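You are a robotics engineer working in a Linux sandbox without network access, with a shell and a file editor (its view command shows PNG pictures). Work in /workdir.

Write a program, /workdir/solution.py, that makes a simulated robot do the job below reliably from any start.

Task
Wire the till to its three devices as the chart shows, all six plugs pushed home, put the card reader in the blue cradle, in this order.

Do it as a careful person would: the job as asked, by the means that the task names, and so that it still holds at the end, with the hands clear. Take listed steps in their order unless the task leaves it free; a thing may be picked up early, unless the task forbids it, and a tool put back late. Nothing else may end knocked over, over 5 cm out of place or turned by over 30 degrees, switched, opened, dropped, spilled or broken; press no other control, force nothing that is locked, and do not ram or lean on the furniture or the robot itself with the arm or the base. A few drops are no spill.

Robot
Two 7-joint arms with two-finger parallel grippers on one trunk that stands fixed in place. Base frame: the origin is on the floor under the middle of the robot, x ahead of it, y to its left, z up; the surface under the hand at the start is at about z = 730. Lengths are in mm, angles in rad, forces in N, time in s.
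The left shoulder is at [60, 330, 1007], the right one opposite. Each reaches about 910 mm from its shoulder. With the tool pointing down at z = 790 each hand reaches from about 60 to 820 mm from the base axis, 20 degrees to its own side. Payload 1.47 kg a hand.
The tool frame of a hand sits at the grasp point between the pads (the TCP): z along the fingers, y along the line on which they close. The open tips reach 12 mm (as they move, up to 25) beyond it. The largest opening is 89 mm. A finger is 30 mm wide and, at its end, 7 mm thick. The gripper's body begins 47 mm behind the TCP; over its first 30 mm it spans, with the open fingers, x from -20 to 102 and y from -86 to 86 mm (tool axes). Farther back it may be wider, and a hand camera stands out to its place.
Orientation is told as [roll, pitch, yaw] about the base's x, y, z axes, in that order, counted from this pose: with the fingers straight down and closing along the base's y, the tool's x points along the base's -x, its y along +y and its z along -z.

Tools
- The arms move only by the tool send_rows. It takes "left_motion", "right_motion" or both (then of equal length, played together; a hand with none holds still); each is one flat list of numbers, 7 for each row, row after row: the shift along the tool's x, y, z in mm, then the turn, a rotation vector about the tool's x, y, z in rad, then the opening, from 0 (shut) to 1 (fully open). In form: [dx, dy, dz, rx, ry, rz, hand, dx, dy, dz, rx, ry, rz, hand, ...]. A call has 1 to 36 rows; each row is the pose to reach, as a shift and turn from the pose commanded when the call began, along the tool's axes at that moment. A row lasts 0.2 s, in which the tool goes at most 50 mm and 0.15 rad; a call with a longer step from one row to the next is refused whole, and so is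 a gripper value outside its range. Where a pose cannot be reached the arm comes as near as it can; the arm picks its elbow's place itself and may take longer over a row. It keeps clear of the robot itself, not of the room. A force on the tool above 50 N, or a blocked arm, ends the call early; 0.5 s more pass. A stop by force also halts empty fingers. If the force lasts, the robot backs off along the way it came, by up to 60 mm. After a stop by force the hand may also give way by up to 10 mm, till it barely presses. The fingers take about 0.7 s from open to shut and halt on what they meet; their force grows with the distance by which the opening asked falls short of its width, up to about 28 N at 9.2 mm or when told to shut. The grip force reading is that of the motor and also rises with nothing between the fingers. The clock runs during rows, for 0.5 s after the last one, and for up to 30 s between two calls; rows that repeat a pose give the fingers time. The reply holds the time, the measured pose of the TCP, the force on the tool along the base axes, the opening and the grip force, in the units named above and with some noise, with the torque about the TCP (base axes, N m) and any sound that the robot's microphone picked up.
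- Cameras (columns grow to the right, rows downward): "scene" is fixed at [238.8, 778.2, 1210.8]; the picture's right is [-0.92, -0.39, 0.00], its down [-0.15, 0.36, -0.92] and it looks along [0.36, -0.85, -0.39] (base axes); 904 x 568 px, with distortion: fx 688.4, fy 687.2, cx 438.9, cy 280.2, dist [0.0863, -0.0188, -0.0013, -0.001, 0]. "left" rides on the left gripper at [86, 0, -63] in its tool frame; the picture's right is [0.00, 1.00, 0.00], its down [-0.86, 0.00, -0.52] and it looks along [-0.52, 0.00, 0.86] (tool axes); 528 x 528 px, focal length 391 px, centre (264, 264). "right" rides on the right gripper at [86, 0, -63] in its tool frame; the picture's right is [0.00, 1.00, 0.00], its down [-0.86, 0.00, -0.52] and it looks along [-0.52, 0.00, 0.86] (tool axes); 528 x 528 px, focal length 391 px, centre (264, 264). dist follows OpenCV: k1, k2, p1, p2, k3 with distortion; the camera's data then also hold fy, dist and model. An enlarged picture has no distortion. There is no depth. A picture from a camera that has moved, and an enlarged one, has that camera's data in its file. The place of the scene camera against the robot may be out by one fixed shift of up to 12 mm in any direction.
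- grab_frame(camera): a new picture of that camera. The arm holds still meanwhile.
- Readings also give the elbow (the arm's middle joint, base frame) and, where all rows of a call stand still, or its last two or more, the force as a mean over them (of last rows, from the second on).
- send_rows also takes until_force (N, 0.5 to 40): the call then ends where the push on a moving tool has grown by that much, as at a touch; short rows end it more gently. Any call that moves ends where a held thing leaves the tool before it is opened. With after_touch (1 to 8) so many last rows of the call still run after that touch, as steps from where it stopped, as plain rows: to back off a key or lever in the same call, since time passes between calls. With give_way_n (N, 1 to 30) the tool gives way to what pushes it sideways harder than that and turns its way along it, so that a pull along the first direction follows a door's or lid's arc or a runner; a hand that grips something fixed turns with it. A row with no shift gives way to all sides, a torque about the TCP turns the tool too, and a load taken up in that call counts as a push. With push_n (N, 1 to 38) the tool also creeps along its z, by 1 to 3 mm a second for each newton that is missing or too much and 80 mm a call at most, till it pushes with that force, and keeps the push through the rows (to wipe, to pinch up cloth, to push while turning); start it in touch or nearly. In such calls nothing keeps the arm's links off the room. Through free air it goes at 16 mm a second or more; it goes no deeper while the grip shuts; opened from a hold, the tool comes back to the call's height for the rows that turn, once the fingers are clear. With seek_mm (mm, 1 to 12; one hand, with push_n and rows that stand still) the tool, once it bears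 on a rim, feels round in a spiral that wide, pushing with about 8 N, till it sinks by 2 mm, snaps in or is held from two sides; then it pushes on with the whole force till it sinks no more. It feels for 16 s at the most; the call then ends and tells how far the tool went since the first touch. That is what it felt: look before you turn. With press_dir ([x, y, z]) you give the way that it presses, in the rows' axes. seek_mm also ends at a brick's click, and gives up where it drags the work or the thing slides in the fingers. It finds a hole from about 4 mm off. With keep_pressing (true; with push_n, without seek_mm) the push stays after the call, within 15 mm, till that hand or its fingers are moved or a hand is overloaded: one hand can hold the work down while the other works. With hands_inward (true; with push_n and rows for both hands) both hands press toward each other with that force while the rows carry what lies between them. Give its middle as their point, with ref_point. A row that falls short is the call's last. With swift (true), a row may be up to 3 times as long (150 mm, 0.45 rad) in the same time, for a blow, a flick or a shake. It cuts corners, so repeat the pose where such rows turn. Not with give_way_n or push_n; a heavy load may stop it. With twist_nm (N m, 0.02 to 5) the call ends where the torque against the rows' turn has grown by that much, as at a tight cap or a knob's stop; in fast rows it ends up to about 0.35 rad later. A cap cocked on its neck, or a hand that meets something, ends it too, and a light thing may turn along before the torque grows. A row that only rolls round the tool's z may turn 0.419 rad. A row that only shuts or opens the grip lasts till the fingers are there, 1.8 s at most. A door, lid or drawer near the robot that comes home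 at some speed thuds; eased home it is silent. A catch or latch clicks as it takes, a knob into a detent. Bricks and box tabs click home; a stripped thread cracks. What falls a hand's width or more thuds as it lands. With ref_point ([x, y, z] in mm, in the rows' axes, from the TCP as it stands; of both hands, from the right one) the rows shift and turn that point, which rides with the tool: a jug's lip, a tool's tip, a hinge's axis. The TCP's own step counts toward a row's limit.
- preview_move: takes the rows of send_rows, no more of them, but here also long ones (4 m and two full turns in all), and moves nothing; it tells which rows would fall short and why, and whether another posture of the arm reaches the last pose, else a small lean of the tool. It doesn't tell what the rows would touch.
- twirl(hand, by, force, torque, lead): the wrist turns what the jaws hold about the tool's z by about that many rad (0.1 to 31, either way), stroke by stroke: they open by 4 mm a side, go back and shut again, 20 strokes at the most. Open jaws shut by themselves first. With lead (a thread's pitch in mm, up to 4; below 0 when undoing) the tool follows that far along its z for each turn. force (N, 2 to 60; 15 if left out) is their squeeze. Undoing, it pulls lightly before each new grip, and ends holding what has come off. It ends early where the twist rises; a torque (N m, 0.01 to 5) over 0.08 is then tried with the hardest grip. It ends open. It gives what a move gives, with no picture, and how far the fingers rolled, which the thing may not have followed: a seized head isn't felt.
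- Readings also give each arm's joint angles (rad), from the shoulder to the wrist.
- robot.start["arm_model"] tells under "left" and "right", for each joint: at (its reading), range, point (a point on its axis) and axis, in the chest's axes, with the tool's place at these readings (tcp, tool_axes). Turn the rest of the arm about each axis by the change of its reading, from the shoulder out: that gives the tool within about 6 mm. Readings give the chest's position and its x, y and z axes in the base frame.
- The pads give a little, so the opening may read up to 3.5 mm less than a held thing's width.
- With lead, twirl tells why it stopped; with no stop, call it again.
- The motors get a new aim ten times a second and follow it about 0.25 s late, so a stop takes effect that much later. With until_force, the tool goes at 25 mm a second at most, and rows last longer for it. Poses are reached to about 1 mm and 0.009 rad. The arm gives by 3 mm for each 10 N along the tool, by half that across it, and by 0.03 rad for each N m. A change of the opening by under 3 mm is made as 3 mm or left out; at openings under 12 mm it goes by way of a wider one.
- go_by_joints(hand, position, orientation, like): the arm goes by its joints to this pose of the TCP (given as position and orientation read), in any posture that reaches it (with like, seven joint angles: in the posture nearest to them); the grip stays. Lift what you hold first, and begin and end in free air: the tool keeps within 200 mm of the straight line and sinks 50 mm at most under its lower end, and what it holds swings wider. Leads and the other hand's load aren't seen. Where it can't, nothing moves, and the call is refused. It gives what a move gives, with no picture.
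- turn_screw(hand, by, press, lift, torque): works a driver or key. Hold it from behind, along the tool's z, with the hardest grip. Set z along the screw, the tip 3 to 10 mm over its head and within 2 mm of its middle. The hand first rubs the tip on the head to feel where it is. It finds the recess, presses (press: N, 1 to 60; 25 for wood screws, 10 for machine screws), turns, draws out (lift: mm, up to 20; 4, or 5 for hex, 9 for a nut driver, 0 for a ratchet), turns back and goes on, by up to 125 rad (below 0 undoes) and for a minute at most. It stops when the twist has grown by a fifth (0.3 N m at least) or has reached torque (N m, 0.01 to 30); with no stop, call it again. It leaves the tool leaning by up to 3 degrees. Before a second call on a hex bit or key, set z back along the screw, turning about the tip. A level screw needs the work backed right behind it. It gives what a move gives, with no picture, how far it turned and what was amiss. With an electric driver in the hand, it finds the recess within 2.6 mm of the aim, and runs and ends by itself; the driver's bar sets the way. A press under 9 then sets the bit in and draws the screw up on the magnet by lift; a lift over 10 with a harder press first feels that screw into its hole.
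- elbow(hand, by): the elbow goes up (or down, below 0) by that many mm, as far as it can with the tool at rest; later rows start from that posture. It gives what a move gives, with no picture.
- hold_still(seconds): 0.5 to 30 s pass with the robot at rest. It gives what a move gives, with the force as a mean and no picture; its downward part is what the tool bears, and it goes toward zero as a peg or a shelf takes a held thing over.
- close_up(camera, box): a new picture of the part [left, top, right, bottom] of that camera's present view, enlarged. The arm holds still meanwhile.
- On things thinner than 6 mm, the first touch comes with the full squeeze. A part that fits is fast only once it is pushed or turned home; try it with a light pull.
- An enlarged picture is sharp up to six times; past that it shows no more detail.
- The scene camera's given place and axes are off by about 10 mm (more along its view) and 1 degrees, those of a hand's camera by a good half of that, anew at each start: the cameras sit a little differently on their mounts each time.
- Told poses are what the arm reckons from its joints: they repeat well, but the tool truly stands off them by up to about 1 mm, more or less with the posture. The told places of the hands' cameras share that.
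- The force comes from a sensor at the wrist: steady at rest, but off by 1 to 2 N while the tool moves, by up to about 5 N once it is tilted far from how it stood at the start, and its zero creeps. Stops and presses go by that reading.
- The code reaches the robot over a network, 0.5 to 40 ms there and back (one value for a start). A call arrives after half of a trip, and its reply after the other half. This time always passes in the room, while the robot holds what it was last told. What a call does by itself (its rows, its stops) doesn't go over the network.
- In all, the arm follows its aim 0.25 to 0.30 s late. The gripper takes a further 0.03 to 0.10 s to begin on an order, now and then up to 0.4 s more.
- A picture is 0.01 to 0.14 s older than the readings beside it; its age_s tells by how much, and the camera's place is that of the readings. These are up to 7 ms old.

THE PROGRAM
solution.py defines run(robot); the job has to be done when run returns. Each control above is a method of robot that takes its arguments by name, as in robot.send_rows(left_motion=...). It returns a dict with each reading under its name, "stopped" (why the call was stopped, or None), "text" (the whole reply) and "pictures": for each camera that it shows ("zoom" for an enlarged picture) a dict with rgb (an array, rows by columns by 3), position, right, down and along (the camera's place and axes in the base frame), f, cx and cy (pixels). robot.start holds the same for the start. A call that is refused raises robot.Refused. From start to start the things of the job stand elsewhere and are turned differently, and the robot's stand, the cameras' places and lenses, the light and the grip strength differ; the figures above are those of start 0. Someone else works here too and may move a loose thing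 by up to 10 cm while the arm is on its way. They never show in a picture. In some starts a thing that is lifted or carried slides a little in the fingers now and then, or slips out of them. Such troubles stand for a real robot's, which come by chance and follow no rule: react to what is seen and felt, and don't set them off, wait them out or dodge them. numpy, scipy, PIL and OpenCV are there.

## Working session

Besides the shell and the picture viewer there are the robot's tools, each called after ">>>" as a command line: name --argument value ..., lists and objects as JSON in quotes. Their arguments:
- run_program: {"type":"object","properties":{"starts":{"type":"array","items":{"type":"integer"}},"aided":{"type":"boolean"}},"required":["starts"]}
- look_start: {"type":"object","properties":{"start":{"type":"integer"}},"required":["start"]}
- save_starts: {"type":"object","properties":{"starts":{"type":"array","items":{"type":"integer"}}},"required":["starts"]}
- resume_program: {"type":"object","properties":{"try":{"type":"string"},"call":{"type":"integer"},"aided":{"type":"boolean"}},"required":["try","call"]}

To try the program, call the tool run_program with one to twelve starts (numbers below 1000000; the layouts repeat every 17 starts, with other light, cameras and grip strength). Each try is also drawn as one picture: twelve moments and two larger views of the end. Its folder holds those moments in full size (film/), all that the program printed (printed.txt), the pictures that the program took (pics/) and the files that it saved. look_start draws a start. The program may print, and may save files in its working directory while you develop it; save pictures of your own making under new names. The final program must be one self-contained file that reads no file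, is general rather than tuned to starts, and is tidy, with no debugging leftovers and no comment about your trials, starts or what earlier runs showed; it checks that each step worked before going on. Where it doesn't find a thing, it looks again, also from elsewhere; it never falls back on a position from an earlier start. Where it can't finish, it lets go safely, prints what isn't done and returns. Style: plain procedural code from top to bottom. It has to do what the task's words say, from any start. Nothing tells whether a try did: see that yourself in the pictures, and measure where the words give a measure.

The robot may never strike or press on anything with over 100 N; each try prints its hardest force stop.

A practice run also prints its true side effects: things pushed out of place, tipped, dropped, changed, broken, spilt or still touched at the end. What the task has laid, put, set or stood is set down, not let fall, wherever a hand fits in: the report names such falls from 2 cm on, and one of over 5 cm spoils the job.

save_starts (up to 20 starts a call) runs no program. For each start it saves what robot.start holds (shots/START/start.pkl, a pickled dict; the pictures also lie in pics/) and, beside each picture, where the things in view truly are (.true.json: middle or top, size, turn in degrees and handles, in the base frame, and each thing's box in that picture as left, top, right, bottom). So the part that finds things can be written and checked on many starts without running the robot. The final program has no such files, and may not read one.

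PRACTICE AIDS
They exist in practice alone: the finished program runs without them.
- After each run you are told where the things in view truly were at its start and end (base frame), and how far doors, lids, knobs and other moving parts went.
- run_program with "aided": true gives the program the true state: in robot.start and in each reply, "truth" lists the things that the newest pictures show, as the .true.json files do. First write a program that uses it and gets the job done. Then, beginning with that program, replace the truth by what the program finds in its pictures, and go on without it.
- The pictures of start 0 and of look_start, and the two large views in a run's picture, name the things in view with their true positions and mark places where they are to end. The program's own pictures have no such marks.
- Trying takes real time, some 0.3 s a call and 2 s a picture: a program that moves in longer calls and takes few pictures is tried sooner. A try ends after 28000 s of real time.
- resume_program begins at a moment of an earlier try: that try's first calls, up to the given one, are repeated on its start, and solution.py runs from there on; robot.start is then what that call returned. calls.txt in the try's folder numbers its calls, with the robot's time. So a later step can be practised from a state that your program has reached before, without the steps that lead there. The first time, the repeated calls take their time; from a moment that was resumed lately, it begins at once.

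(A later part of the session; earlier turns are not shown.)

```bash
cd /workdir && cat src/f_scene.py src/g_a_grips.py src/g_d_reader.py
```

```text
# ---------------------------------------------------------------- what lies where

def fixed_boxes(extents):
    extents = np.array(extents, float)
    return [((state["origin"] + (low + high) / 2, np.eye(3)), (high - low) / 2) for low, high in zip(extents[:, ::2], extents[:, 1::2])]


def plug_box(colour, pose):
    half = np.array([PLUG_LENGTH + SLEEVE_LENGTH + LEADS[colour]["tip"], LEADS[colour]["width"], PLUG_HEIGHT]) / 2
    return shifted(pose, pose[1][:, 0] * (LEADS[colour]["tip"] - SLEEVE_LENGTH) / 2), half


def seated_pose(socket):
    return state["sockets"][socket] - PLUG_LENGTH / 2 * X, np.eye(3)


def loose_boxes(scene, but=None):
    things = scene["plugs"] + ([scene["reader"]] if scene["reader"] else [])
    return [thing["box"] for thing in things if thing is not but]


def obstacles(scene, but=None):
    seated = [plug_box(socket[0], seated_pose(socket)) for socket in state["seated"] if socket != (but or {}).get("socket")]
    return fixed_boxes(DEVICE_BOXES + BORDER_BOXES) + seated + loose_boxes(scene, but)


def distance_to(points, boxes):
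    return min([box_distance((points - pose[0]) @ pose[1], half).min() for pose, half in boxes] + [1000.0])


def patch(pose, along, across, step=2.0):
    """Points of a rectangle in a thing's own level plane."""
    xs, ys = (np.linspace(*ends, int(abs(ends[1] - ends[0]) / step) + 2) for ends in (along, across))
    return pose[0] + np.stack(np.meshgrid(xs, ys, 0.0), axis=-1).reshape(-1, 3) @ pose[1].T


def map_cells(points):
    return np.round((points[..., :2] - state["origin"][:2] - FREE_STRETCH[0]) / MAP_STEP).astype(int)


def on_map(layer, points):
    cells = map_cells(points)
    inside = np.all((cells >= 0) & (cells < layer.shape), axis=-1)
    cells = np.clip(cells, 0, np.array(layer.shape) - 1)
    return layer[cells[..., 0], cells[..., 1]] * inside


def rear(pose):
    return pose[0] - (PLUG_LENGTH / 2 + SLEEVE_LENGTH) * pose[1][:, 0]


def free_sockets(colour):
    return [socket for socket in SOCKETS if socket[0] == colour and socket not in state["seated"]]


def top_view(y, back=170.0, yaw=0.0):
    """A picture from above the counter, at this place along the row."""
    place = state["origin"] + [-back, y, 320.0]
    place[0] = min(place[0], 540.0)
    hand = state["busy"] if abs(place[1]) < 40 else "left" if place[1] > 0 else "right"
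    travel(hand, (place, tool_axes(yaw)))
    view = look(hand)
    if hand not in state["wood"]:
        bare = table_grid(place[:2] - [60, 150], place[:2] + [120, 150], 4.0, 0.0)
        state["wood"][hand] = np.median(sample(view["rgb"], pixels(view, bare)).reshape(-1, 3), axis=0)
    return view


def plug_in_socket(view, socket):
    """The pose of the plug that sticks in a socket, or None."""
    home = seated_pose(socket)
    pose, seen = fit_plug(view, socket[0], shifted(home, -X), np.diag([3.0, 1.0, 0.7, 0.03, 0.03, 0.03]))
    offset = pose[0] - home[0]
    print('  seated?', socket, offset.round(2), cv2.Rodrigues(pose[1])[0].ravel().round(3), seen) if seen else 0  #D
    return pose if seen > 0.45 and np.all(np.abs(offset) < [9, 4, 4]) and angle_between(pose[1], home[1]) < 0.25 else None


def note_socket(hand, socket):
    """Look closely at a socket, and note whether it holds a plug and whether that is home."""
    home = seated_pose(socket)[0]
    pose = plug_in_socket(look(hand, home, 80.0), socket)
    state["ajar"].pop(socket, None)
    if pose is None:
        state["seated"].discard(socket)
        state["snapped"].discard(socket)
    else:
        state["seated"].add(socket)
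        if pose[0][0] < home[0] - 4:
            state["snapped"].discard(socket)
        if socket not in state["snapped"]:
            state["ajar"][socket] = np.r_[pose[0][0], home[1:]], np.eye(3)
    return socket in state["seated"] and socket not in state["ajar"]


def inspect(sockets):
    for socket in sorted(sockets, key=lambda socket: SIDE[state["busy"]] * -SOCKET_ROW[socket]):
        home = seated_pose(socket)[0]
        hand = "left" if home[1] > 0 else "right"
        travel(hand, looking_at(home, 270, 0.9, 0.0))
        note_socket(hand, socket)


def trace_cable(ease, start, ends):
    """The way from a point to the farthest of `ends` that keeps best to the easy cells of the map, in steps of 1 mm."""
    toll, columns = 1 / ease.ravel(), ease.shape[1]
    steps = {1: 1.0, columns - 1: np.sqrt(2), columns: 1.0, columns + 1: np.sqrt(2)}
    graph = sparse.diags([(toll[:-step] + toll[step:]) * length for step, length in steps.items()], list(steps))
    first, lasts = (np.ravel_multi_index(map_cells(points).T, ease.shape, mode="clip") for points in (start, np.array(ends)))
    tolls, before = sparse.csgraph.dijkstra(graph, directed=False, indices=first, return_predecessors=True)
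    way = [lasts[tolls[lasts].argmax()]]
    while way[-1] != first:
        way.append(before[way[-1]])
    points = ndimage.gaussian_filter1d(np.c_[np.unravel_index(way[::-1], ease.shape)] * MAP_STEP, 1.5, axis=0, mode="nearest")
    run = np.r_[0, np.cumsum(np.linalg.norm(np.diff(points, axis=0), axis=1))]
    points = np.stack([np.interp(np.arange(0, run[-1] + 1, 1.0), run, axis) for axis in points.T], axis=1)
    return state["origin"] + np.c_[points + FREE_STRETCH[0], np.full(len(points), 2.0)]


def unseen_plug(colour, mate, cable, ease):
    """A stand-in for a plug that was not made out, where the cable from its mate goes out of sight; or None."""
    pieces = ndimage.label(ndimage.binary_dilation(cable, iterations=5))[0]
    piece = cable & (pieces == on_map(pieces, rear(mate)))
    if piece.sum() < 100:
        return None
    course = trace_cable(ease, rear(mate), table_grid(*(state["origin"][:2] + FREE_STRETCH), MAP_STEP, 0.0)[piece])
    if len(course) < 80:
        return None
    pose = np.r_[course[-1, :2], state["table"] + PLUG_HEIGHT / 2], turned(heading(course[-1] - course[-40]))
    return {"colour": colour, "pose": pose, "box": plug_box(colour, pose), "view": None, "score": 0.0}


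def read_things(views, covers):
    """The reader and the loose plugs, each plug from the picture that shows it best."""
    low, high = state["origin"][:2] + FREE_STRETCH
    pose = None if state["stowed"] else find_reader(views, low - [0, 40], high + [30, 0], (0.0, 16.0, 32.0))
    scene = {"plugs": [], "reader": pose and {"pose": pose, "box": (pose, READER_SIZE / 2)}}
    covers = covers + loose_boxes(scene)
    for colour in LEADS:
        found = [dict(plug, view=view) for view in views for plug in find_plugs(view, colour, low, high, covers)]
        kept = []
        for plug in sorted(found, key=lambda plug: abs(plug["pose"][0][1] - plug["view"]["told"][0][1]) / 1000 - plug["score"]):
            if len(kept) < len(free_sockets(colour)) and all(np.linalg.norm(plug["pose"][0] - other["pose"][0]) > 14 for other in kept):
                kept.append(dict(plug, box=plug_box(colour, plug["pose"])))
        scene["plugs"] += kept
    scene["missing"] = len(scene["plugs"]) + len(state["seated"]) < len(SOCKETS)
    return scene


def read_lead(scene, colour, shown, ease):
    """Give a lead's left plug the left socket, follow its cable and note what lies across it."""
    plugs = [plug for plug in scene["plugs"] if plug["colour"] == colour]
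    ends = {socket: seated_pose(socket) for socket in state["seated"] if socket[0] == colour}
    known = list(ends.values()) + [plug["pose"] for plug in plugs]
    stand_in = unseen_plug(colour, known[0], shown[colour] > 0.5, ease) if len(known) == 1 else None
    if stand_in:
        plugs.append(stand_in)
        scene["plugs"].append(stand_in)
    for plug, socket in zip(sorted(plugs, key=lambda plug: -plug["pose"][0][1]), free_sockets(colour)):
        plug["socket"], plug["covered"], ends[socket] = socket, False, plug["pose"]
    scene["ends"] |= ends
    if len(ends) < 2:
        return
    left, right = (rear(ends[socket]) for socket in SOCKETS if socket in ends)
    course = scene["courses"][colour] = trace_cable(ease, left, [right])
    for other in set(LEADS) - {colour}:
        scene["covering"][colour, other] = np.sum(on_map(shown[other] - shown[colour], course).clip(0))
        for plug in filter(lambda plug: plug["view"], plugs):
            axis = pixels(plug["view"], plug["pose"][0] + np.arange(-27, 21)[None, :, None] * plug["pose"][1][:, 0])
            if sample(tint(plug["view"], other)[1].astype(np.float32), axis).sum() > 2:
                plug["covered"] = True
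                scene["covering"][colour, other] += 20


def read_scene(views):
    """The loose things, a map of the cables, each cable's course and which lies under which."""
    covers = obstacles({"plugs": [], "reader": None})
    scene = read_things(views, covers) | {"ends": {}, "courses": {}, "covering": {}}
    grid = table_grid(*(state["origin"][:2] + FREE_STRETCH), MAP_STEP, 2.0)
    nearest = np.argmin([np.abs(grid[..., 1] - view["told"][0][1]) + 1e4 * ~in_picture(view, pixels(view, grid)) for view in views], axis=0)

    def mapped(layer):
        return sum(layer(view) * (nearest == number) for number, view in enumerate(views))

    covered = mapped(lambda view: hidden(view, grid, covers + ([scene["reader"]["box"]] if scene["reader"] else []), 2.0)) > 0
    shown = {colour: mapped(lambda view: sample(tint(view, colour)[1].astype(np.float32), pixels(view, grid))) * ~covered for colour in LEADS}
    coloured = sum(shown.values()) > 0.3
    scene["cables"] = coloured & (mapped(lambda view: hidden(view, grid, loose_boxes(scene), 2.0)) == 0)
    for colour in LEADS:
        ease = 0.03 + ndimage.gaussian_filter(shown[colour], 0.7) + 0.1 * (covered | coloured)
        ease[0] += 0.2
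        read_lead(scene, colour, shown, ease)
    return scene


def survey():
    """Look the counter over from above, and from more places while something is missing."""
    places = [-330.0, -125.0, 260.0]
    views = [top_view(y) for y in (places if state["busy"] == "right" else places[::-1])]
    inspect([socket for socket in SOCKETS if (socket in state["seated"]) == (plug_in_socket(
        min(views, key=lambda view: abs(view["told"][0][1] - state["sockets"][socket][1])), socket) is None)])
    scene = read_scene(views)
    for extra in ([(-440.0, 150.0), (-280.0, 130.0), (-145.0, 130.0)], [(30.0, 200.0), (175.0, 130.0), (420.0, 170.0)]):
        if scene["missing"] or not (scene["reader"] or state["stowed"]):
            views += [top_view(*place) for place in extra]
            scene = read_scene(views)
    show_scene(scene, views)  #D
    return scene


# ---------------------------------------------------------------- grips

def finger_reach(opening):
    """How far the fingertips stand beyond the TCP."""
    return np.interp(opening, [0, 18, 31, 58, 89], [24.1, 24.9, 24.6, 21.3, 12.0])


def gripper_points(opening):
    """Points on the fingers, the gripper's body and its camera, in the tool frame."""
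    tip, inner = finger_reach(opening), opening / 2
    sections = [(-15, 15, inner + 7, tip), (-15, 15, inner + 7, tip - 9), (-15, 15, inner + 14, tip - 11),
                (-15, 15, inner + 15, tip - 23), (-17, 17, inner + 20, tip - 35), (-20, 20, inner + 27, tip - 47),
                (-20, 20, 53 + 0.37 * opening, -37 - 0.29 * opening), (-28, 28, 53 + 0.37 * opening, -80), (-37, 37, 50, -137),
                (-57, -34, 17, -73), (-57, -34, 17, -115), (40, 102, 45, -62), (40, 115, 45, -95)]
    points = [(x, y, z) for low, high, half, z in sections for x in np.linspace(low, high, 5) for y in (-half, half)]
    points += [(x, y, z) for low, high, half, z in sections[6:] for x in (low, high) for y in (-half / 2, 0, half / 2)]
    return np.array(points + [(x, y, tip) for x in (-15, 0, 15) for y in (-inner, inner)])


def clearance(poses, opening, boxes):
    points = gripper_points(opening)
    return distance_to(np.concatenate([place + points @ axes.T for place, axes in poses]), boxes)


def backed(tool, distance):
    return shifted(tool, -distance * tool[1][:, 2])


def level(pose):
    return pose[0], turned(heading(pose[1][:, 0]))


def grip_pose(pose, width, along, height, lean, flip):
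    """The tool pose with the shut fingertips `height` over the table, on a thing at this pose."""
    axes = tool_axes(heading(pose[1][:, 0]) + flip * np.pi, lean)
    tips = pose[0] + along * level(pose)[1][:, 0]
    tips[2] = state["table"] + height + 15 * np.sin(lean)
    return tips - finger_reach(width) * axes[:, 2], axes


def on_cable(scene, tool, width, opening):
    """Whether a cable lies where the fingers come down and shut."""
    tips = level((tool[0] + finger_reach(opening) * tool[1][:, 2], tool[1]))
    sides = [patch(tips, (-17, 17), (side * (width / 2 + 4), side * (opening / 2 + 9))) for side in (-1, 1)]
    return on_map(scene["cables"], np.concatenate(sides)).sum() > 2


def grips(scene, thing, pose, width, openings, styles):
    """Ways for either hand to take hold at a pose without touching anything else, the easiest first.

    A style is (shift along the thing, the tips' height, lean of the tool, whether it faces backward, its cost).
    """
    found, boxes = [], obstacles(scene, thing)
    for along, height, lean, flip, cost in styles:
        tool = grip_pose(pose, width, along, height, lean, flip)
        way_in = [backed(tool, distance) for distance in (0, 12, 25, 45, HOVER)]
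        rooms = [(clearance(way_in, opening, boxes), opening) for opening in openings
                 if height > CABLE_HEIGHT or not on_cable(scene, tool, width, opening)]
        room, opening = max(rooms, key=lambda pair: min(pair[0], 4.0) + 0.01 * pair[1], default=(0.0, None))
        if room < 1.0:
            continue
        for hand, wrist in itertools.product(SIDE, (-2.5, 2.5)):
            joints, strain = path_strain(hand, [overhead(way_in[-1]), way_in[-1], tool], wrist)
            if strain < MOST_STRAIN:
                found.append({"hand": hand, "wrist": joints[6], "tool": tool, "hold": compose(inverse(tool), level(pose)),
                              "width": width, "opening": opening, "style": (along, height, lean, flip), "strain": strain,
                              "cost": cost + 0.3 * max(6.0 - room, 0) + setbacks(pose[0], hand) + 0.05 * (hand != state["busy"])})
    return sorted(found, key=lambda grip: grip["cost"] + grip["strain"])


def setbacks(place, hand):
    """What earlier failures near this place add to the cost of trying there again."""
    return sum(1.0 + (hand == then) for spot, then in state["setbacks"] if np.linalg.norm(spot - place) < 15)


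def holding(grip, pose):
    """The tool pose that puts the held thing at this pose."""
    return compose(pose, inverse(grip["hold"]))


def carry_cost(grip, poses, boxes):
    """The cost of a grip that also has to bring its thing through these poses."""
    tools = [holding(grip, pose) for pose in poses]
    room = clearance(tools + [backed(tools[-1], 40)], grip["width"] + 14, boxes)
    if room < 1.0:
        return np.inf
    return grip["cost"] + 0.3 * max(5.0 - room, 0) + max(grip["strain"], path_strain(grip["hand"], tools, grip["wrist"])[1])


def cheapest(grips, poses, boxes):
    """The plan with the best of these grips for bringing a thing through the poses, or None."""
    plans = [{"grip": grip, "cost": carry_cost(grip, poses, boxes)} for grip in grips]
    return min((plan for plan in plans if np.isfinite(plan["cost"])), key=lambda plan: plan["cost"], default=None)


# ---------------------------------------------------------------- plans for the reader

def reader_grips(scene):
    reader = scene["reader"]
    height = max(reader["pose"][0][2] - state["table"] - READER_SIZE[2] / 2, 0.0) + 11.5
    styles = [(along * (1 - 2 * flip), height, lean, flip, abs(along) / 50 + lean)
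              for flip in (0, 1) for lean in (0.0, 0.17, 0.33, 0.48) for along in (0.0, -22.0, 22.0)]
    return grips(scene, reader, reader["pose"], READER_SIZE[1], (80.0, 68.0), styles)


def in_the_way(scene, pose):
    """How much the reader at this pose lies on cables, or where the last plug and its cable have to go."""
    socket = state["sockets"][SOCKETS[-1]]
    needed = patch((socket - 14 * Z, np.eye(3)), (-150, 0), (-35, 300), 10.0)
    return (on_map(scene["cables"], patch(pose, (-66, 66), (-35, 35))).sum() / 20
            + 3 * (len(state["seated"]) < len(SOCKETS) and distance_to(needed, [(pose, READER_SIZE / 2)]) < 3))


def reader_spots(scene):
    """Free places for the reader, away from the cables and the sockets; the best first."""
    reader, spots = scene["reader"], []
    boxes = obstacles(scene, reader)
    for x, y, yaw in itertools.product(np.arange(-225.0, 0, 15.0), np.arange(-500.0, -150, 15.0), np.radians(np.arange(0, 180, 30))):
        pose = state["origin"] + [x, y, READER_SIZE[2] / 2], turned(yaw)
        outline = patch(shifted(pose, -6 * Z), (-68, 68), (-38, 38), 12.0)
        if outline[:, 0].min() > state["origin"][0] + FREE_STRETCH[0, 0] - 5 and distance_to(outline, boxes) > 3:
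            remoteness = (y + 500) / 150 + max(x + 105, 0) / 100 + np.linalg.norm(pose[0] - reader["pose"][0]) / 400
            spots.append((in_the_way(scene, pose) + remoteness, pose))
    return sorted(spots, key=lambda spot: spot[0])


def plan_reader_aside(scene, lengthwise=False):
    """Lay the reader on a free place; `lengthwise` asks for a new one in the open, in line with the cradle."""
    best = None
    reader, ways = scene["reader"], reader_grips(scene)[:6]
    spots = reader_spots(scene)
    if lengthwise:
        spots = [(cost, (place, axes)) for cost, (place, axes) in spots
                 if abs(axes[0, 0]) > 0.8 and place[0] < state["origin"][0] - 100 and np.linalg.norm(place - reader["pose"][0]) > 30]
    for cost, spot in spots[:40]:
        if best and cost > best["cost"]:
            break
        for grip, flip in itertools.product(ways, (0, 1)):
            goal = spot[0], spot[1] @ turned(flip * np.pi)
            turn = angle_between(goal[1], reader["pose"][1])
            total = cost + 0.2 * turn + carry_cost(grip, [goal], obstacles(scene, reader)) if turn < 2.2 else np.inf
            if total < (best["cost"] if best else np.inf):
                best = {"do": shift_reader, "thing": reader, "grip": grip, "spot": goal, "cost": total}
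    return best


def pocket_pose(grip):
    """Where the reader lies in the cradle, the way round that this grip brings it."""
    return state["sockets"]["red", "cradle"] + POCKET + READER_SIZE[2] / 2 * Z, turned(grip["style"][3] * np.pi)


def plan_cradle(scene):
    boxes = fixed_boxes(DEVICE_BOXES + BORDER_BOXES)
    options = [(carry_cost(grip, [shifted(pocket_pose(grip), np.array(shift)) for shift in ([-165, 0, 26], [0, 0, 26], [0, 0, 0])], boxes), grip)
               for grip in reader_grips(scene)]
    cost, grip = min(options + [(np.inf, None)], key=lambda option: option[0])
    return {"do": cradle_reader, "thing": scene["reader"], "grip": grip, "cost": cost} if np.isfinite(cost) else None


def plan_stowing(scene):
    """The next step toward having the reader in its cradle."""
    return scene["reader"] and (plan_cradle(scene) or plan_reader_aside(scene, lengthwise=True))


def plan_wiring(scene):
    """The next step toward having every plug in its socket."""
    for socket, pose in state["ajar"].items():
        plug = {"colour": socket[0], "socket": socket, "pose": pose}
        plan = plan_insert(scene, dict(plug, grips=plug_grips(scene, plug)), seated_pose(socket))
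        if plan:
            return plan
    for plug in scene["plugs"]:
        plug["grips"] = plug_grips(scene, plug) if plug["view"] else []
    reader = scene["reader"]
    if reader and state["shifts"].count(None) < 3:
        hampered = any(not plug["grips"] and distance_to(plug["pose"][0], [reader["box"]]) < 45 for plug in scene["plugs"])
        plan = plan_reader_aside(scene) if hampered or scene["missing"] or in_the_way(scene, reader["pose"]) > 0.3 else None
        if plan:
            return plan
    return plan_plugs(scene)
```

```bash
cd /workdir && cat src/g_b_order.py src/g_c_plugs.py; cat src/y_debug.py; cat tlib.py
```

```text
# ---------------------------------------------------------------- the order of the work
# Moves are thought through on a sketch of the counter in complex numbers, from the origin. An end of
# a lead is (middle, direction); a layout has the end for each of SOCKETS; `under` holds the pairs
# (lower, upper) of leads that cross; a step is (which end, where to, whether it is lifted). Costs are
# in about the effort of moving a plug once more.

def sketched(pose):
    return complex(*np.round(pose[0] - state["origin"])[:2]), complex(*np.round(pose[1][:2, 0], 2))


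@functools.cache
def seat(index):
    return complex(-PLUG_LENGTH / 2, SOCKET_ROW[SOCKETS[index]]), 1 + 0j


def on_axis(end, *lengths):
    return end[0] + end[1] * np.array(lengths)


def gap(points, others):
    return np.abs(np.subtract.outer(points, others)).min()


def bent_cable(length, ends):
    """The curve that a springy cable takes between two plugs; it grows where it would not reach."""
    first, last = (on_axis(end, -25)[0] for end in ends)
    share = (np.arange(50) + 0.5) / 50
    headings = np.pi + np.angle(ends[0][1]) * (1 - share) + (np.pi + np.angle(ends[1][1])) * share
    waves = np.array([share * (1 - share), share * (1 - share) * (1 - 2 * share)])
    for _ in range(8):
        links = np.exp(1j * headings) * max(length, 1.15 * abs(last - first)) / len(share)
        miss, slopes = last - first - links.sum(), waves @ (1j * links)
        change = np.linalg.lstsq([slopes.real, slopes.imag], [miss.real, miss.imag], rcond=None)[0] @ waves
        headings += change / max(1.0, 2 * np.abs(change).max())
    return first + np.cumsum(links) + miss * share


def sketch_course(lead, ends):
    """Points along a lead from tip to tip: as it was seen, or else as it is likely to lie."""
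    if (lead, ends) not in state["courses"]:
        state["courses"][lead, ends] = bent_cable(LEADS[SOCKETS[2 * lead][0]]["cable"], ends)
    return np.r_[on_axis(ends[0], 24, 12, 0, -9, -17), state["courses"][lead, ends], on_axis(ends[1], -17, -9, 0, 12, 24)]


def bars(end, index):
    """Whether a loose plug takes the room that the hand needs before a socket."""
    points = on_axis(end, -25, 0, 25) - seat(index)[0]
    return np.any((np.abs(points.imag) < 42) & (points.real > -85))


@functools.cache
def own_trouble(index, before, after):
    """What a move of one end of a lead costs for that lead itself."""
    lead, goal, mate = index // 2, after[index % 2], after[1 - index % 2]
    mate_seated = mate == seat(index ^ 1)
    stretch = abs(on_axis(goal, -25)[0] - on_axis(mate, -25)[0]) / LEADS[SOCKETS[index][0]]["cable"]
    span = (after[0][0] - after[1][0]).imag
    overhang = FREE_STRETCH[0, 0] - sketch_course(lead, after).real.min()
    return (np.interp(stretch, [0.78, 0.92, 1.0, 1.5], [0, 0.7, 2.0, 6.0]) * (1 + 5 * mate_seated) + np.interp(span, [-40, 60, 130], [5.0, 1.2, 0])
            + max(overhang, 0) / 150 + 4 * (goal == seat(index) and not mate_seated and bars(mate, index)))


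@functools.cache
def mutual_trouble(index, before, after, lifted, other, their_ends, beneath):
    """What may go wrong with another lead when one end moves, and whether the two cross afterwards."""
    start, goal = before[index % 2], after[index % 2]
    old, new, theirs = sketch_course(index // 2, before), sketch_course(index // 2, after), sketch_course(other, their_ends)
    loose = [end for number, end in enumerate(their_ends) if end != seat(2 * other + number)]
    corners = [on_axis(start, -20)[0]] + [complex(min(end[0].real, -75) - 20, end[0].imag) for end in (start, goal)] + [on_axis(goal, -20)[0]]
    way = np.interp(np.linspace(0, 3, 50), [0, 0.5, 2.5, 3], corners)
    passes_over = gap(way, theirs) < 8
    cost = np.interp(gap(on_axis(start, -15, 0), theirs), [22, 45], [1.0 * lifted, 0])
    cost += np.interp(gap(on_axis(goal, -15, 0), theirs), [18, 30], [1.0, 0])
    swept = np.r_[old, new[::-1], way[::-1]] if index % 2 == 0 else np.r_[old, way, new[::-1]]
    for end in loose:
        if abs(np.angle((swept - end[0]) * np.roll(swept - end[0], 1).conj()).sum()) > 3:
            passes_over |= gap(end[0], way) < 60
            cost += np.interp(gap(end[0], way), [20, 45], [2.0, 3.0])
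        else:
            nearness = [np.interp(gap(on_axis(end, -15, 0, 20), course), [5, 35], [2.5, 0]) for course in (np.r_[new, way], old)]
            cost += max(nearness[0] - 0.7 * nearness[1], 0)
        cost += 4 * (bars(end, index) if goal == seat(index) else gap(on_axis(end, -25, 0, 25), on_axis(goal, -25, 0, 25)) < 40)
    if beneath and lifted:
        must_part = SOCKETS[index][0] == "blue" or SOCKETS[2 * other][0] == "blue"
        buried = np.interp(gap(on_axis(start, 12, -10, -30), theirs), [15, 50], [1, 0])
        cost += 0.7 + buried * (8 - 2 * len(loose)) + passes_over * (10 if must_part else 2 + 1.5 * len(loose))
    crossing = gap(new, theirs) < 12
    return cost + 0.2 * crossing * len(loose), crossing


def after_step(layout, under, step):
    """The trouble that a step brings, and the layout and crossings that it leaves."""
    index, goal, lifted = step
    lead, moved = index // 2, layout[:index] + (goal,) + layout[index + 1:]
    before, after = layout[2 * lead:2 * lead + 2], moved[2 * lead:2 * lead + 2]
    total = own_trouble(index, before, after)
    for other in {0, 1, 2} - {lead}:
        cost, crossing = mutual_trouble(index, before, after, lifted, other, layout[2 * other:2 * other + 2], (lead, other) in under)
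        total += 1.4 * cost
        if not crossing:
            under = under - {(lead, other), (other, lead)}
        elif (lead, other) not in under:
            under = under | {(other, lead)}
    return total, moved, under


def series_cost(sketch, steps, limit=np.inf):
    """What a series of steps costs; the sum is given up once it passes `limit`."""
    layout, under = sketch["layout"], sketch["under"]
    total = 0.0 if steps[0] in sketch["ready"] else 20.0
    for step in steps:
        index = step[0]
        total += sketch["efforts"][step] if step[1] != seat(index) else 20 * (layout[index] in sketch["awkward"])
        trouble, layout, under = after_step(layout, under, step)
        total += trouble
        if total > limit:
            return np.inf
    return total


def needful(steps):
    """The series without the steps of a plug that come after its push into the socket."""
    return [step for number, step in enumerate(steps) if (step[0], seat(step[0]), True) not in steps[:number]]


def varied(steps, shifts, dice):
    """The series with a step put elsewhere, dropped or aimed elsewhere, or with one more."""
    steps, place, kind = list(steps), dice.randrange(len(steps)), dice.random()
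    index, goal, _ = steps[place]
    if kind < 0.25 and shifts[index]:
        steps.insert(dice.randint(0, place), dice.choice(shifts[index]))
    elif kind < 0.5 or goal == seat(index):
        steps.insert(dice.randrange(len(steps)), steps.pop(place))
    elif kind < 0.65:
        del steps[place]
    else:
        steps[place] = min(dice.choices(shifts[index], k=dice.choice((1, 6))), key=lambda step: abs(step[1][0] - goal[0]))
    return varied(needful(steps), shifts, dice) if dice.random() < 0.3 else needful(steps)


def rate_first_steps(sketch):
    """The steps that can be made now, each with the cost of the best series found that begins with it.

    The series are found by annealing; the first round goes on from the one that was planned last.
    """
    pushes = [(index, seat(index), True) for index, end in enumerate(sketch["layout"]) if end != seat(index)]
    shifts = {push[0]: [step for step in sketch["efforts"] if step[0] == push[0]] for push in pushes}
    dice, rated, best, least = random.Random(0), {}, None, np.inf
    for attempt in range(2 * len(pushes)):
        known = [step for step in state["series"] if attempt == 0 and (step in sketch["efforts"] or step in pushes)]
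        steps = needful(known + dice.sample(pushes, len(pushes)))
        cost = series_cost(sketch, steps)
        for heat in np.geomspace(0.3 if known else 3.0, 0.05, 900 * len(pushes)):
            if cost < least:
                best, least = steps, cost
            trial = varied(steps, shifts, dice)
            trial_cost = series_cost(sketch, trial, cost + heat * dice.expovariate(1.0))
            if trial_cost < np.inf:
                steps, cost = trial, trial_cost
                rated[steps[0]] = min(cost, rated.get(steps[0], np.inf))
    state["series"] = best
    print('  series', round(least, 2), ' '.join('BBRRYY'[i] + '12'[i % 2] + ('' if g == seat(i) else '(%d,%d)' % (g[0].real, g[0].imag)) + '~' * (not l) for i, g, l in best), set(sketch['under']))  #D
    for first in sketch["ready"]:
        rests = [best] + [best[:number] + best[number + 1:] for number, step in enumerate(best) if step in shifts[first[0]]]
        rated[first] = min([series_cost(sketch, needful([first] + rest)) for rest in rests] + [rated.get(first, np.inf)])
    return sorted(((rated[first], first) for first in sketch["ready"]), key=lambda pair: pair[0])


def sketch_scene(scene):
    """The layout and the crossings as they were seen; a plug that was not seen counts as seated."""
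    layout = tuple(seat(index) if socket in state["seated"] or socket not in scene["ends"] else sketched(scene["ends"][socket])
                   for index, socket in enumerate(SOCKETS))
    state["courses"], under = {}, set()
    own_trouble.cache_clear()
    mutual_trouble.cache_clear()
    for lead, colour in enumerate(LEADS):
        if colour in scene["courses"]:
            state["courses"][lead, layout[2 * lead:2 * lead + 2]] = (scene["courses"][colour][::6] - state["origin"]) @ [1, 1j, 0]
    for (lead, colour), (other, their_colour) in itertools.permutations(enumerate(LEADS), 2):
        if scene["covering"].get((colour, their_colour), 0) > max(scene["covering"].get((their_colour, colour), 0), 1.2):
            under.add((lead, other))
    return {"layout": layout, "under": frozenset(under), "efforts": {}, "ready": {}, "awkward": set()}


# ---------------------------------------------------------------- plans for the plugs

def plug_grips(scene, plug):
    """Low grips where the table beside the plug is bare, high ones to pass over cables."""
    width = LEADS[plug["colour"]]["width"]
    low = 1.2 + (SOCKET_HEIGHT - PLUG_HEIGHT / 2) * (plug["socket"] in state["ajar"])
    styles = [(-7.0, low, 0.17, 0, 0.0), (-7.0, low, 0.33, 0, 0.6), (-7.0, low, 0.17, 1, 1.0), (-15.0, low, 0.17, 0, 1.5),
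              (8.0, low, 0.1, 0, 0.6), (0.0, low + 4.5, 0.0, 0, 1.0), (0.0, low + 4.0, 0.12, 0, 1.3)]
    return grips(scene, plug, plug["pose"], width, (width + 18, width + 9), styles)


def cable_grips(scene, plug):
    """Ways to take the cable a little behind a plug."""
    course = scene["courses"].get(plug["colour"], [])[::-1 if SOCKETS.index(plug["socket"]) % 2 else 1]
    found = []
    for run in range(25, min(len(course) - 12, 190), 10):
        pose = course[run], turned(heading(course[run - 12] - course[run + 12]))
        found += grips(scene, plug, pose, 4.0, (24.0,), [(0.0, 0.3, lean, 0, run / 100 + 2 * lean) for lean in (0.0, 0.12)])
        if len(found) > 8:
            break
    return found


def in_the_open(pose):
    """Whether a plug left at this pose is clear of the devices and of the counter's edges."""
    place = pose[0] - state["origin"]
    return FREE_STRETCH[0, 0] + 45 < place[0] < -65 and FREE_STRETCH[0, 1] + 70 < place[1] < FREE_STRETCH[1, 1] - 70


def plan_insert(scene, plug, home):
    firm = [grip for grip in plug["grips"] if grip["style"][0] < 0]
    plan = cheapest(firm, [shifted(home, np.array([-70, 0, 25])), home], fixed_boxes(DEVICE_BOXES + BORDER_BOXES))
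    return plan and dict(plan, do=insert_plug, thing=plug)


def plan_shift(scene, plug, spot):
    """Lay a plug down elsewhere: out of the way, turned round or within the other hand's reach."""
    plan = cheapest(plug["grips"][:6], [spot], obstacles(scene, plug))
    return plan and dict(plan, do=shift_plug, thing=plug, spot=spot)


def plan_pull(scene, plug, spot):
    """Draw a plug that the fingers cannot get at into the open, by its cable."""
    plans, draw = [], spot[0] - plug["pose"][0]
    for grip in plug["cable grips"]:
        pose = compose(grip["tool"], grip["hold"])
        if pose[0][0] + draw[0] > state["origin"][0] + FREE_STRETCH[0, 0] + 10:
            plans.append(cheapest([grip], [shifted(pose, draw / 2), shifted(pose, draw)], obstacles(scene, plug)))
    plan = min(filter(None, plans), key=lambda plan: plan["cost"], default=None)
    return plan and dict(plan, do=pull_plug, thing=plug, spot=spot)


def add_steps(sketch, scene, plug):
    """Enter what can be done with a plug: the effort of each shift, and for steps open now their planner and goal."""
    pose, home, index = plug["pose"], seated_pose(plug["socket"]), SOCKETS.index(plug["socket"])
    effort = 1.0 + state["shifts"].count(plug["socket"])
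    moves = []
    for x, y in itertools.product((-100.0, -145.0, -190.0), np.arange(-450.0, 500.0, 30.0)) if plug["grips"] else []:
        spot = state["origin"] + [x, y, PLUG_HEIGHT / 2], np.eye(3)
        distance = np.linalg.norm(spot[0] - pose[0])
        if 35 - 60 * angle_between(pose[1], spot[1]) < distance < 330:
            moves.append((effort + distance / 1000, plan_shift, spot))
    if not plug["grips"] or plug["covered"] or setbacks(pose[0], None) > 1:
        plug["cable grips"] = cable_grips(scene, plug)
        hemmed_in = pose[0][0] > state["origin"][0] - 25
        back, slants = (np.pi, [0.0]) if hemmed_in else (heading(-pose[1][:, 0]), [0.0, -0.5, 0.5, -1.0, 1.0])
        moves += [(effort + abs(length - 80) / 300 + abs(slant), plan_pull, shifted(pose, length * turned(back + slant)[:, 0]))
                  for length, slant in itertools.product(range(50, 190, 15), slants)]
    for cost, planner, spot in moves:
        step = index, sketched(spot), planner is plan_shift
        if in_the_open(spot):
            sketch["efforts"][step] = cost
            if distance_to(patch(spot, (-35, 30), (-30, 30), 10.0), obstacles(scene, plug)) > 5:
                sketch["ready"][step] = planner, plug, spot
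    if not plan_insert(scene, plug, home):
        sketch["awkward"].add(sketch["layout"][index])
    elif distance_to(patch(shifted(home, -14 * Z), (-73, 15), (-30, 30), 8.0), loose_boxes(scene, plug)) > 3:
        sketch["ready"][index, seat(index), True] = plan_insert, plug, home


def plan_plugs(scene):
    """The move that costs least, counting the moves that have to come after it."""
    sketch, best = sketch_scene(scene), None
    for plug in scene["plugs"]:
        add_steps(sketch, scene, plug)
    for cost, step in rate_first_steps(sketch) if sketch["ready"] else []:
        if best and cost > best["cost"]:
            break
        planner, plug, pose = sketch["ready"][step]
        plan = planner(scene, plug, pose)
        if plan and (best is None or cost + 0.4 * plan["cost"] < best["cost"]):
            best = dict(plan, cost=cost + 0.4 * plan["cost"])
            print('  plan', planner.__name__, plug['socket'], (pose[0] - state['origin']).round(), plan['grip']['hand'], np.round(plan['grip']['style'], 2), round(cost, 2), round(plan['cost'], 2))  #D
    return best


import time, pickle  #D
def trace(control, arguments):  #D
    r = state["reply"]; hand = arguments.get('hand') or ('left' if 'left_motion' in arguments else 'right' if 'right_motion' in arguments else state.get('last_hand', 'left')); state['last_hand'] = hand; state['calls'] = state.get('calls', 0) + 1  #D
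    extra = [l for l in r['text'].split('\n') if 'heard' in l or 'went since' in l or 'short' in l]  #D
    opts = {k: v for k, v in arguments.items() if k in ('until_force', 'push_n', 'seek_mm')}  #D
    if control != 'hold_still': print(f"   {r['time_s']:.0f} {hand[0]} {control[:4]} {r[hand + '_position']} {r[hand + '_orientation']} F{r[hand + '_ft_force']} w{r[hand + '_gripper_width']} j3,7 {r[hand + '_joint angles'][2]},{r[hand + '_joint angles'][6]} {opts or ''} {(r['stopped'] or '')[:110]} {extra or ''}")  #D
import builtins  #D
def print(*a):  #D
    line = ' '.join(str(b) for b in a)  #D
    if 'logfile' in state: state['logfile'].write(line + '\n'); state['logfile'].flush()  #D
    if 'logfile' not in state or line.startswith(('Not done', 'The ')): builtins.print(line)  #D
def start_debug():  #D
    state['logfile'] = open('log.txt', 'w'); state['n'] = 0; state['truth'] = []; state['t0'] = time.time(); robot = state['robot']  #D
    for name in ('grab_frame', 'close_up'):  #D
        def wrapped(f=getattr(robot, name), **k):  #D
            r = f(**k); state['calls'] = state.get('calls', 0) + 1; state['truth'] = r.get('truth', []); return r  #D
        setattr(robot, name, wrapped)  #D
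def keep(name, image, data):  #D
    state['n'] = state.get('n', 0) + 1; name = f"d{state['n']:02d}_{name}"; print('  saved', name, 'real', round(time.time() - state.get('t0', 0)))  #D
    cv2.imwrite(name + '.jpg', np.clip(image, 0, 255).astype('u1')[:, :, ::-1])  #D
    slim = lambda v: {k: (x.astype('u1') if k == 'rgb' else x) for k, x in v.items() if k not in ('balanced', 'grey')}  #D
    data = dict(data, views=[slim(v) for v in data['views']], state={k: v for k, v in state.items() if k not in ('robot', 'logfile', 'lens', 'reply', 'load')}, reply={k: v for k, v in state['reply'].items() if k != 'pictures'})  #D
    pickle.dump(data, open(name + '.pkl', 'wb'))  #D
def check_truth(name, pose, score):  #D
    T = [t for t in state.get('truth', []) if t['name'] == name]  #D
    cen = pose[0] + (pose[1][:, 0] * (LEADS[name.split()[0]]['tip'] - 10) / 2 if 'plug' in name else 0)  #D
    if T: t = min(T, key=lambda t: np.linalg.norm(cen - t['centre'])); print('  truth', name, (cen - t['centre']).round(1), round((np.degrees(heading(pose[1][:, 0])) - t['yaw'] + 90) % 360 - 180, 1), t['centre'], t['tilt'], round(score, 2))  #D
def show_scene(scene, views):  #D
    low, high = state['origin'][:2] + FREE_STRETCH + [[-30, 0], [0, 0]]; grid = table_grid(low, high, 1.0, 4.0)  #D
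    nearest = np.argmin([np.abs(grid[..., 1] - v['told'][0][1]) + 1e4 * ~in_picture(v, pixels(v, grid)) for v in views], axis=0)  #D
    im = np.ascontiguousarray(sum(sample(v['rgb'], pixels(v, grid)) * (nearest == i)[..., None] for i, v in enumerate(views)).astype('u1'))  #D
    for t in scene['plugs'] + ([scene['reader']] if scene['reader'] else []):  #D
        (p, R), h = t['box']; q = p + np.array([[1, 1, 0], [1.3, 0, 0], [1, -1, 0], [-1, -1, 0], [-1, 1, 0]]) * (h + 3) @ R.T  #D
        cv2.polylines(im, [(q[:, :2] - low)[:, ::-1].round().astype('i4')], True, (0, 255, 0))  #D
    for c in scene['courses'].values(): im[tuple(np.clip((c[::5, :2] - low).round().astype(int), 0, np.array(im.shape[:2]) - 1).T)] = 255  #D
    state['im'] = im[::-1, ::-1] if 'logfile' not in state else None  #D
    print('  covering', {a[0] + '<' + b[0]: round(float(v), 1) for (a, b), v in scene['covering'].items() if v > 0.05})  #D
    print('SCENE', len(views), [(p['colour'][0], *(p['pose'][0] - state['origin']).round().astype(int).tolist(), round(np.degrees(heading(p['pose'][1][:, 0]))), round(float(p['score']), 2)) for p in scene['plugs']])  #D
    if 'logfile' in state: keep('scene', im[::-1, ::-1], dict(views=views))  #D
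def show_in_hand(view, grip, colour, place):  #D
    im = view['rgb'].astype('u1').copy(); pose = held_pose(grip); v, u = np.mgrid[0:528:2, 0:528:2]  #D
    near = np.hypot(u - pixels(view, pose[0])[0], v - pixels(view, pose[0])[1]) < 190; sp = np.c_[u[near], v[near]][::3]  #D
    gap = passing(colour, pose, camera_pose(view)[0], rays(view, sp))[0]; im[tuple(sp[np.abs(gap) < .12].T[::-1])] = (0, 255, 0)  #D
    if place is not None:  #D
        h = np.array(LEADS[colour]['hole']) / 2; cv2.polylines(im, [pixels(view, place + np.array([[0, a * h[0], b * h[1]] for a, b in ((1, 1), (1, -1), (-1, -1), (-1, 1))])).round().astype('i4')], True, (0, 255, 255))  #D
    print('  cam in tool', compose(inverse(tool_pose(grip['hand'])), view['told'])[0].round(2), (cv2.Rodrigues(CAMERA_AXES.T @ tool_pose(grip['hand'])[1].T @ view['told'][1])[0].ravel() * 1000).round(1))  #D
    check_truth(colour + ' plug', pose, 0); keep('hand', im[::-1, ::-1], dict(views=[view], grip=grip, colour=colour))  #D
import pickle,glob,time,sys
for f in sorted(glob.glob('/workdir/src/[a-y]_*.py')): exec(open(f).read())
def load(d): return pickle.load(open(d+'/log.pkl','rb'))
def setup(L,pre='far'):
    state['camera_fix']={}
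    for l in L: l['v']=as_view(l['hand'],l['pic'])
    for h in SIDE: state['camera_fix'][h]=calibrate_camera([l['v'] for l in L if l['name']==pre+h])
def truth(L,name): return [t for t in L[-1]['r']['truth'] if t['name']==name]
def rect(v,o,a,b,na,nb,s,grid=10,gam=.7):
    A,B=np.meshgrid(np.arange(-na,na,s),np.arange(-nb,nb,s))
    im=sample(v['rgb'],pixels(v,np.array(o,float)+A[...,None]*np.array(a)+B[...,None]*np.array(b))); im=(255*(im/255)**gam).astype('u1')
    if grid:
        for g in np.arange(-(na//grid)*grid,na,grid):
            u=int(round((g+na)/s)); im[::6,u]=(0,255,0); cv2.putText(im,'%g'%g,(u,10),0,.35,(255,0,255))
        for g in np.arange(-(nb//grid)*grid,nb,grid):
            u=int(round((g+nb)/s)); im[u,::6]=(0,255,0); cv2.putText(im,'%g'%g,(0,u),0,.35,(255,0,255))
    return im
def save(ims,n,name='v/a.png'):
    ims=list(ims)
    while len(ims)%n: ims.append(ims[0]*0)
    cv2.imwrite(name,np.vstack([np.hstack(ims[i:i+n]) for i in range(0,len(ims),n)]).astype('u1')[:,:,::-1])
import json
def pic(path):
    d=json.load(open(path[:-4]+'.json')); d['rgb']=cv2.imread(path)[:,:,::-1].copy(); return d
def runviews(d,hand): return [as_view(hand,pic(f)) for f in sorted(glob.glob(f'/workdir/runs/{d}/pics/*_{hand}.png'))[1:5]]
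def restore(d,n,kind):
    D=pickle.load(open(glob.glob(f'/workdir/runs/{d}/d{n:02d}_{kind}.pkl')[0],'rb')); state.clear(); state.update(D['state']); state['reply']=D['reply']
    for v in D['views']: v['rgb']=v['rgb'].astype('f4'); v['grey']=v['rgb'].mean(2)
    class R: start=pickle.load(open('/workdir/shots/0/start.pkl','rb'))
    state['robot']=R; state.setdefault('series',[]); state.setdefault('stowed',False)
    return D
def first(s):
    d=sorted(glob.glob(f'/workdir/runs/00[789]_start{s}'))[0].split('/')[-1]
    D=restore(d,1,'scene'); state.update(ajar={},snapped=set(),shifts=[])
    if s==6: state['camera_fix']['right']=np.array([5.5,4.2,14,-1.3,-5.2,-9])
    return D
```

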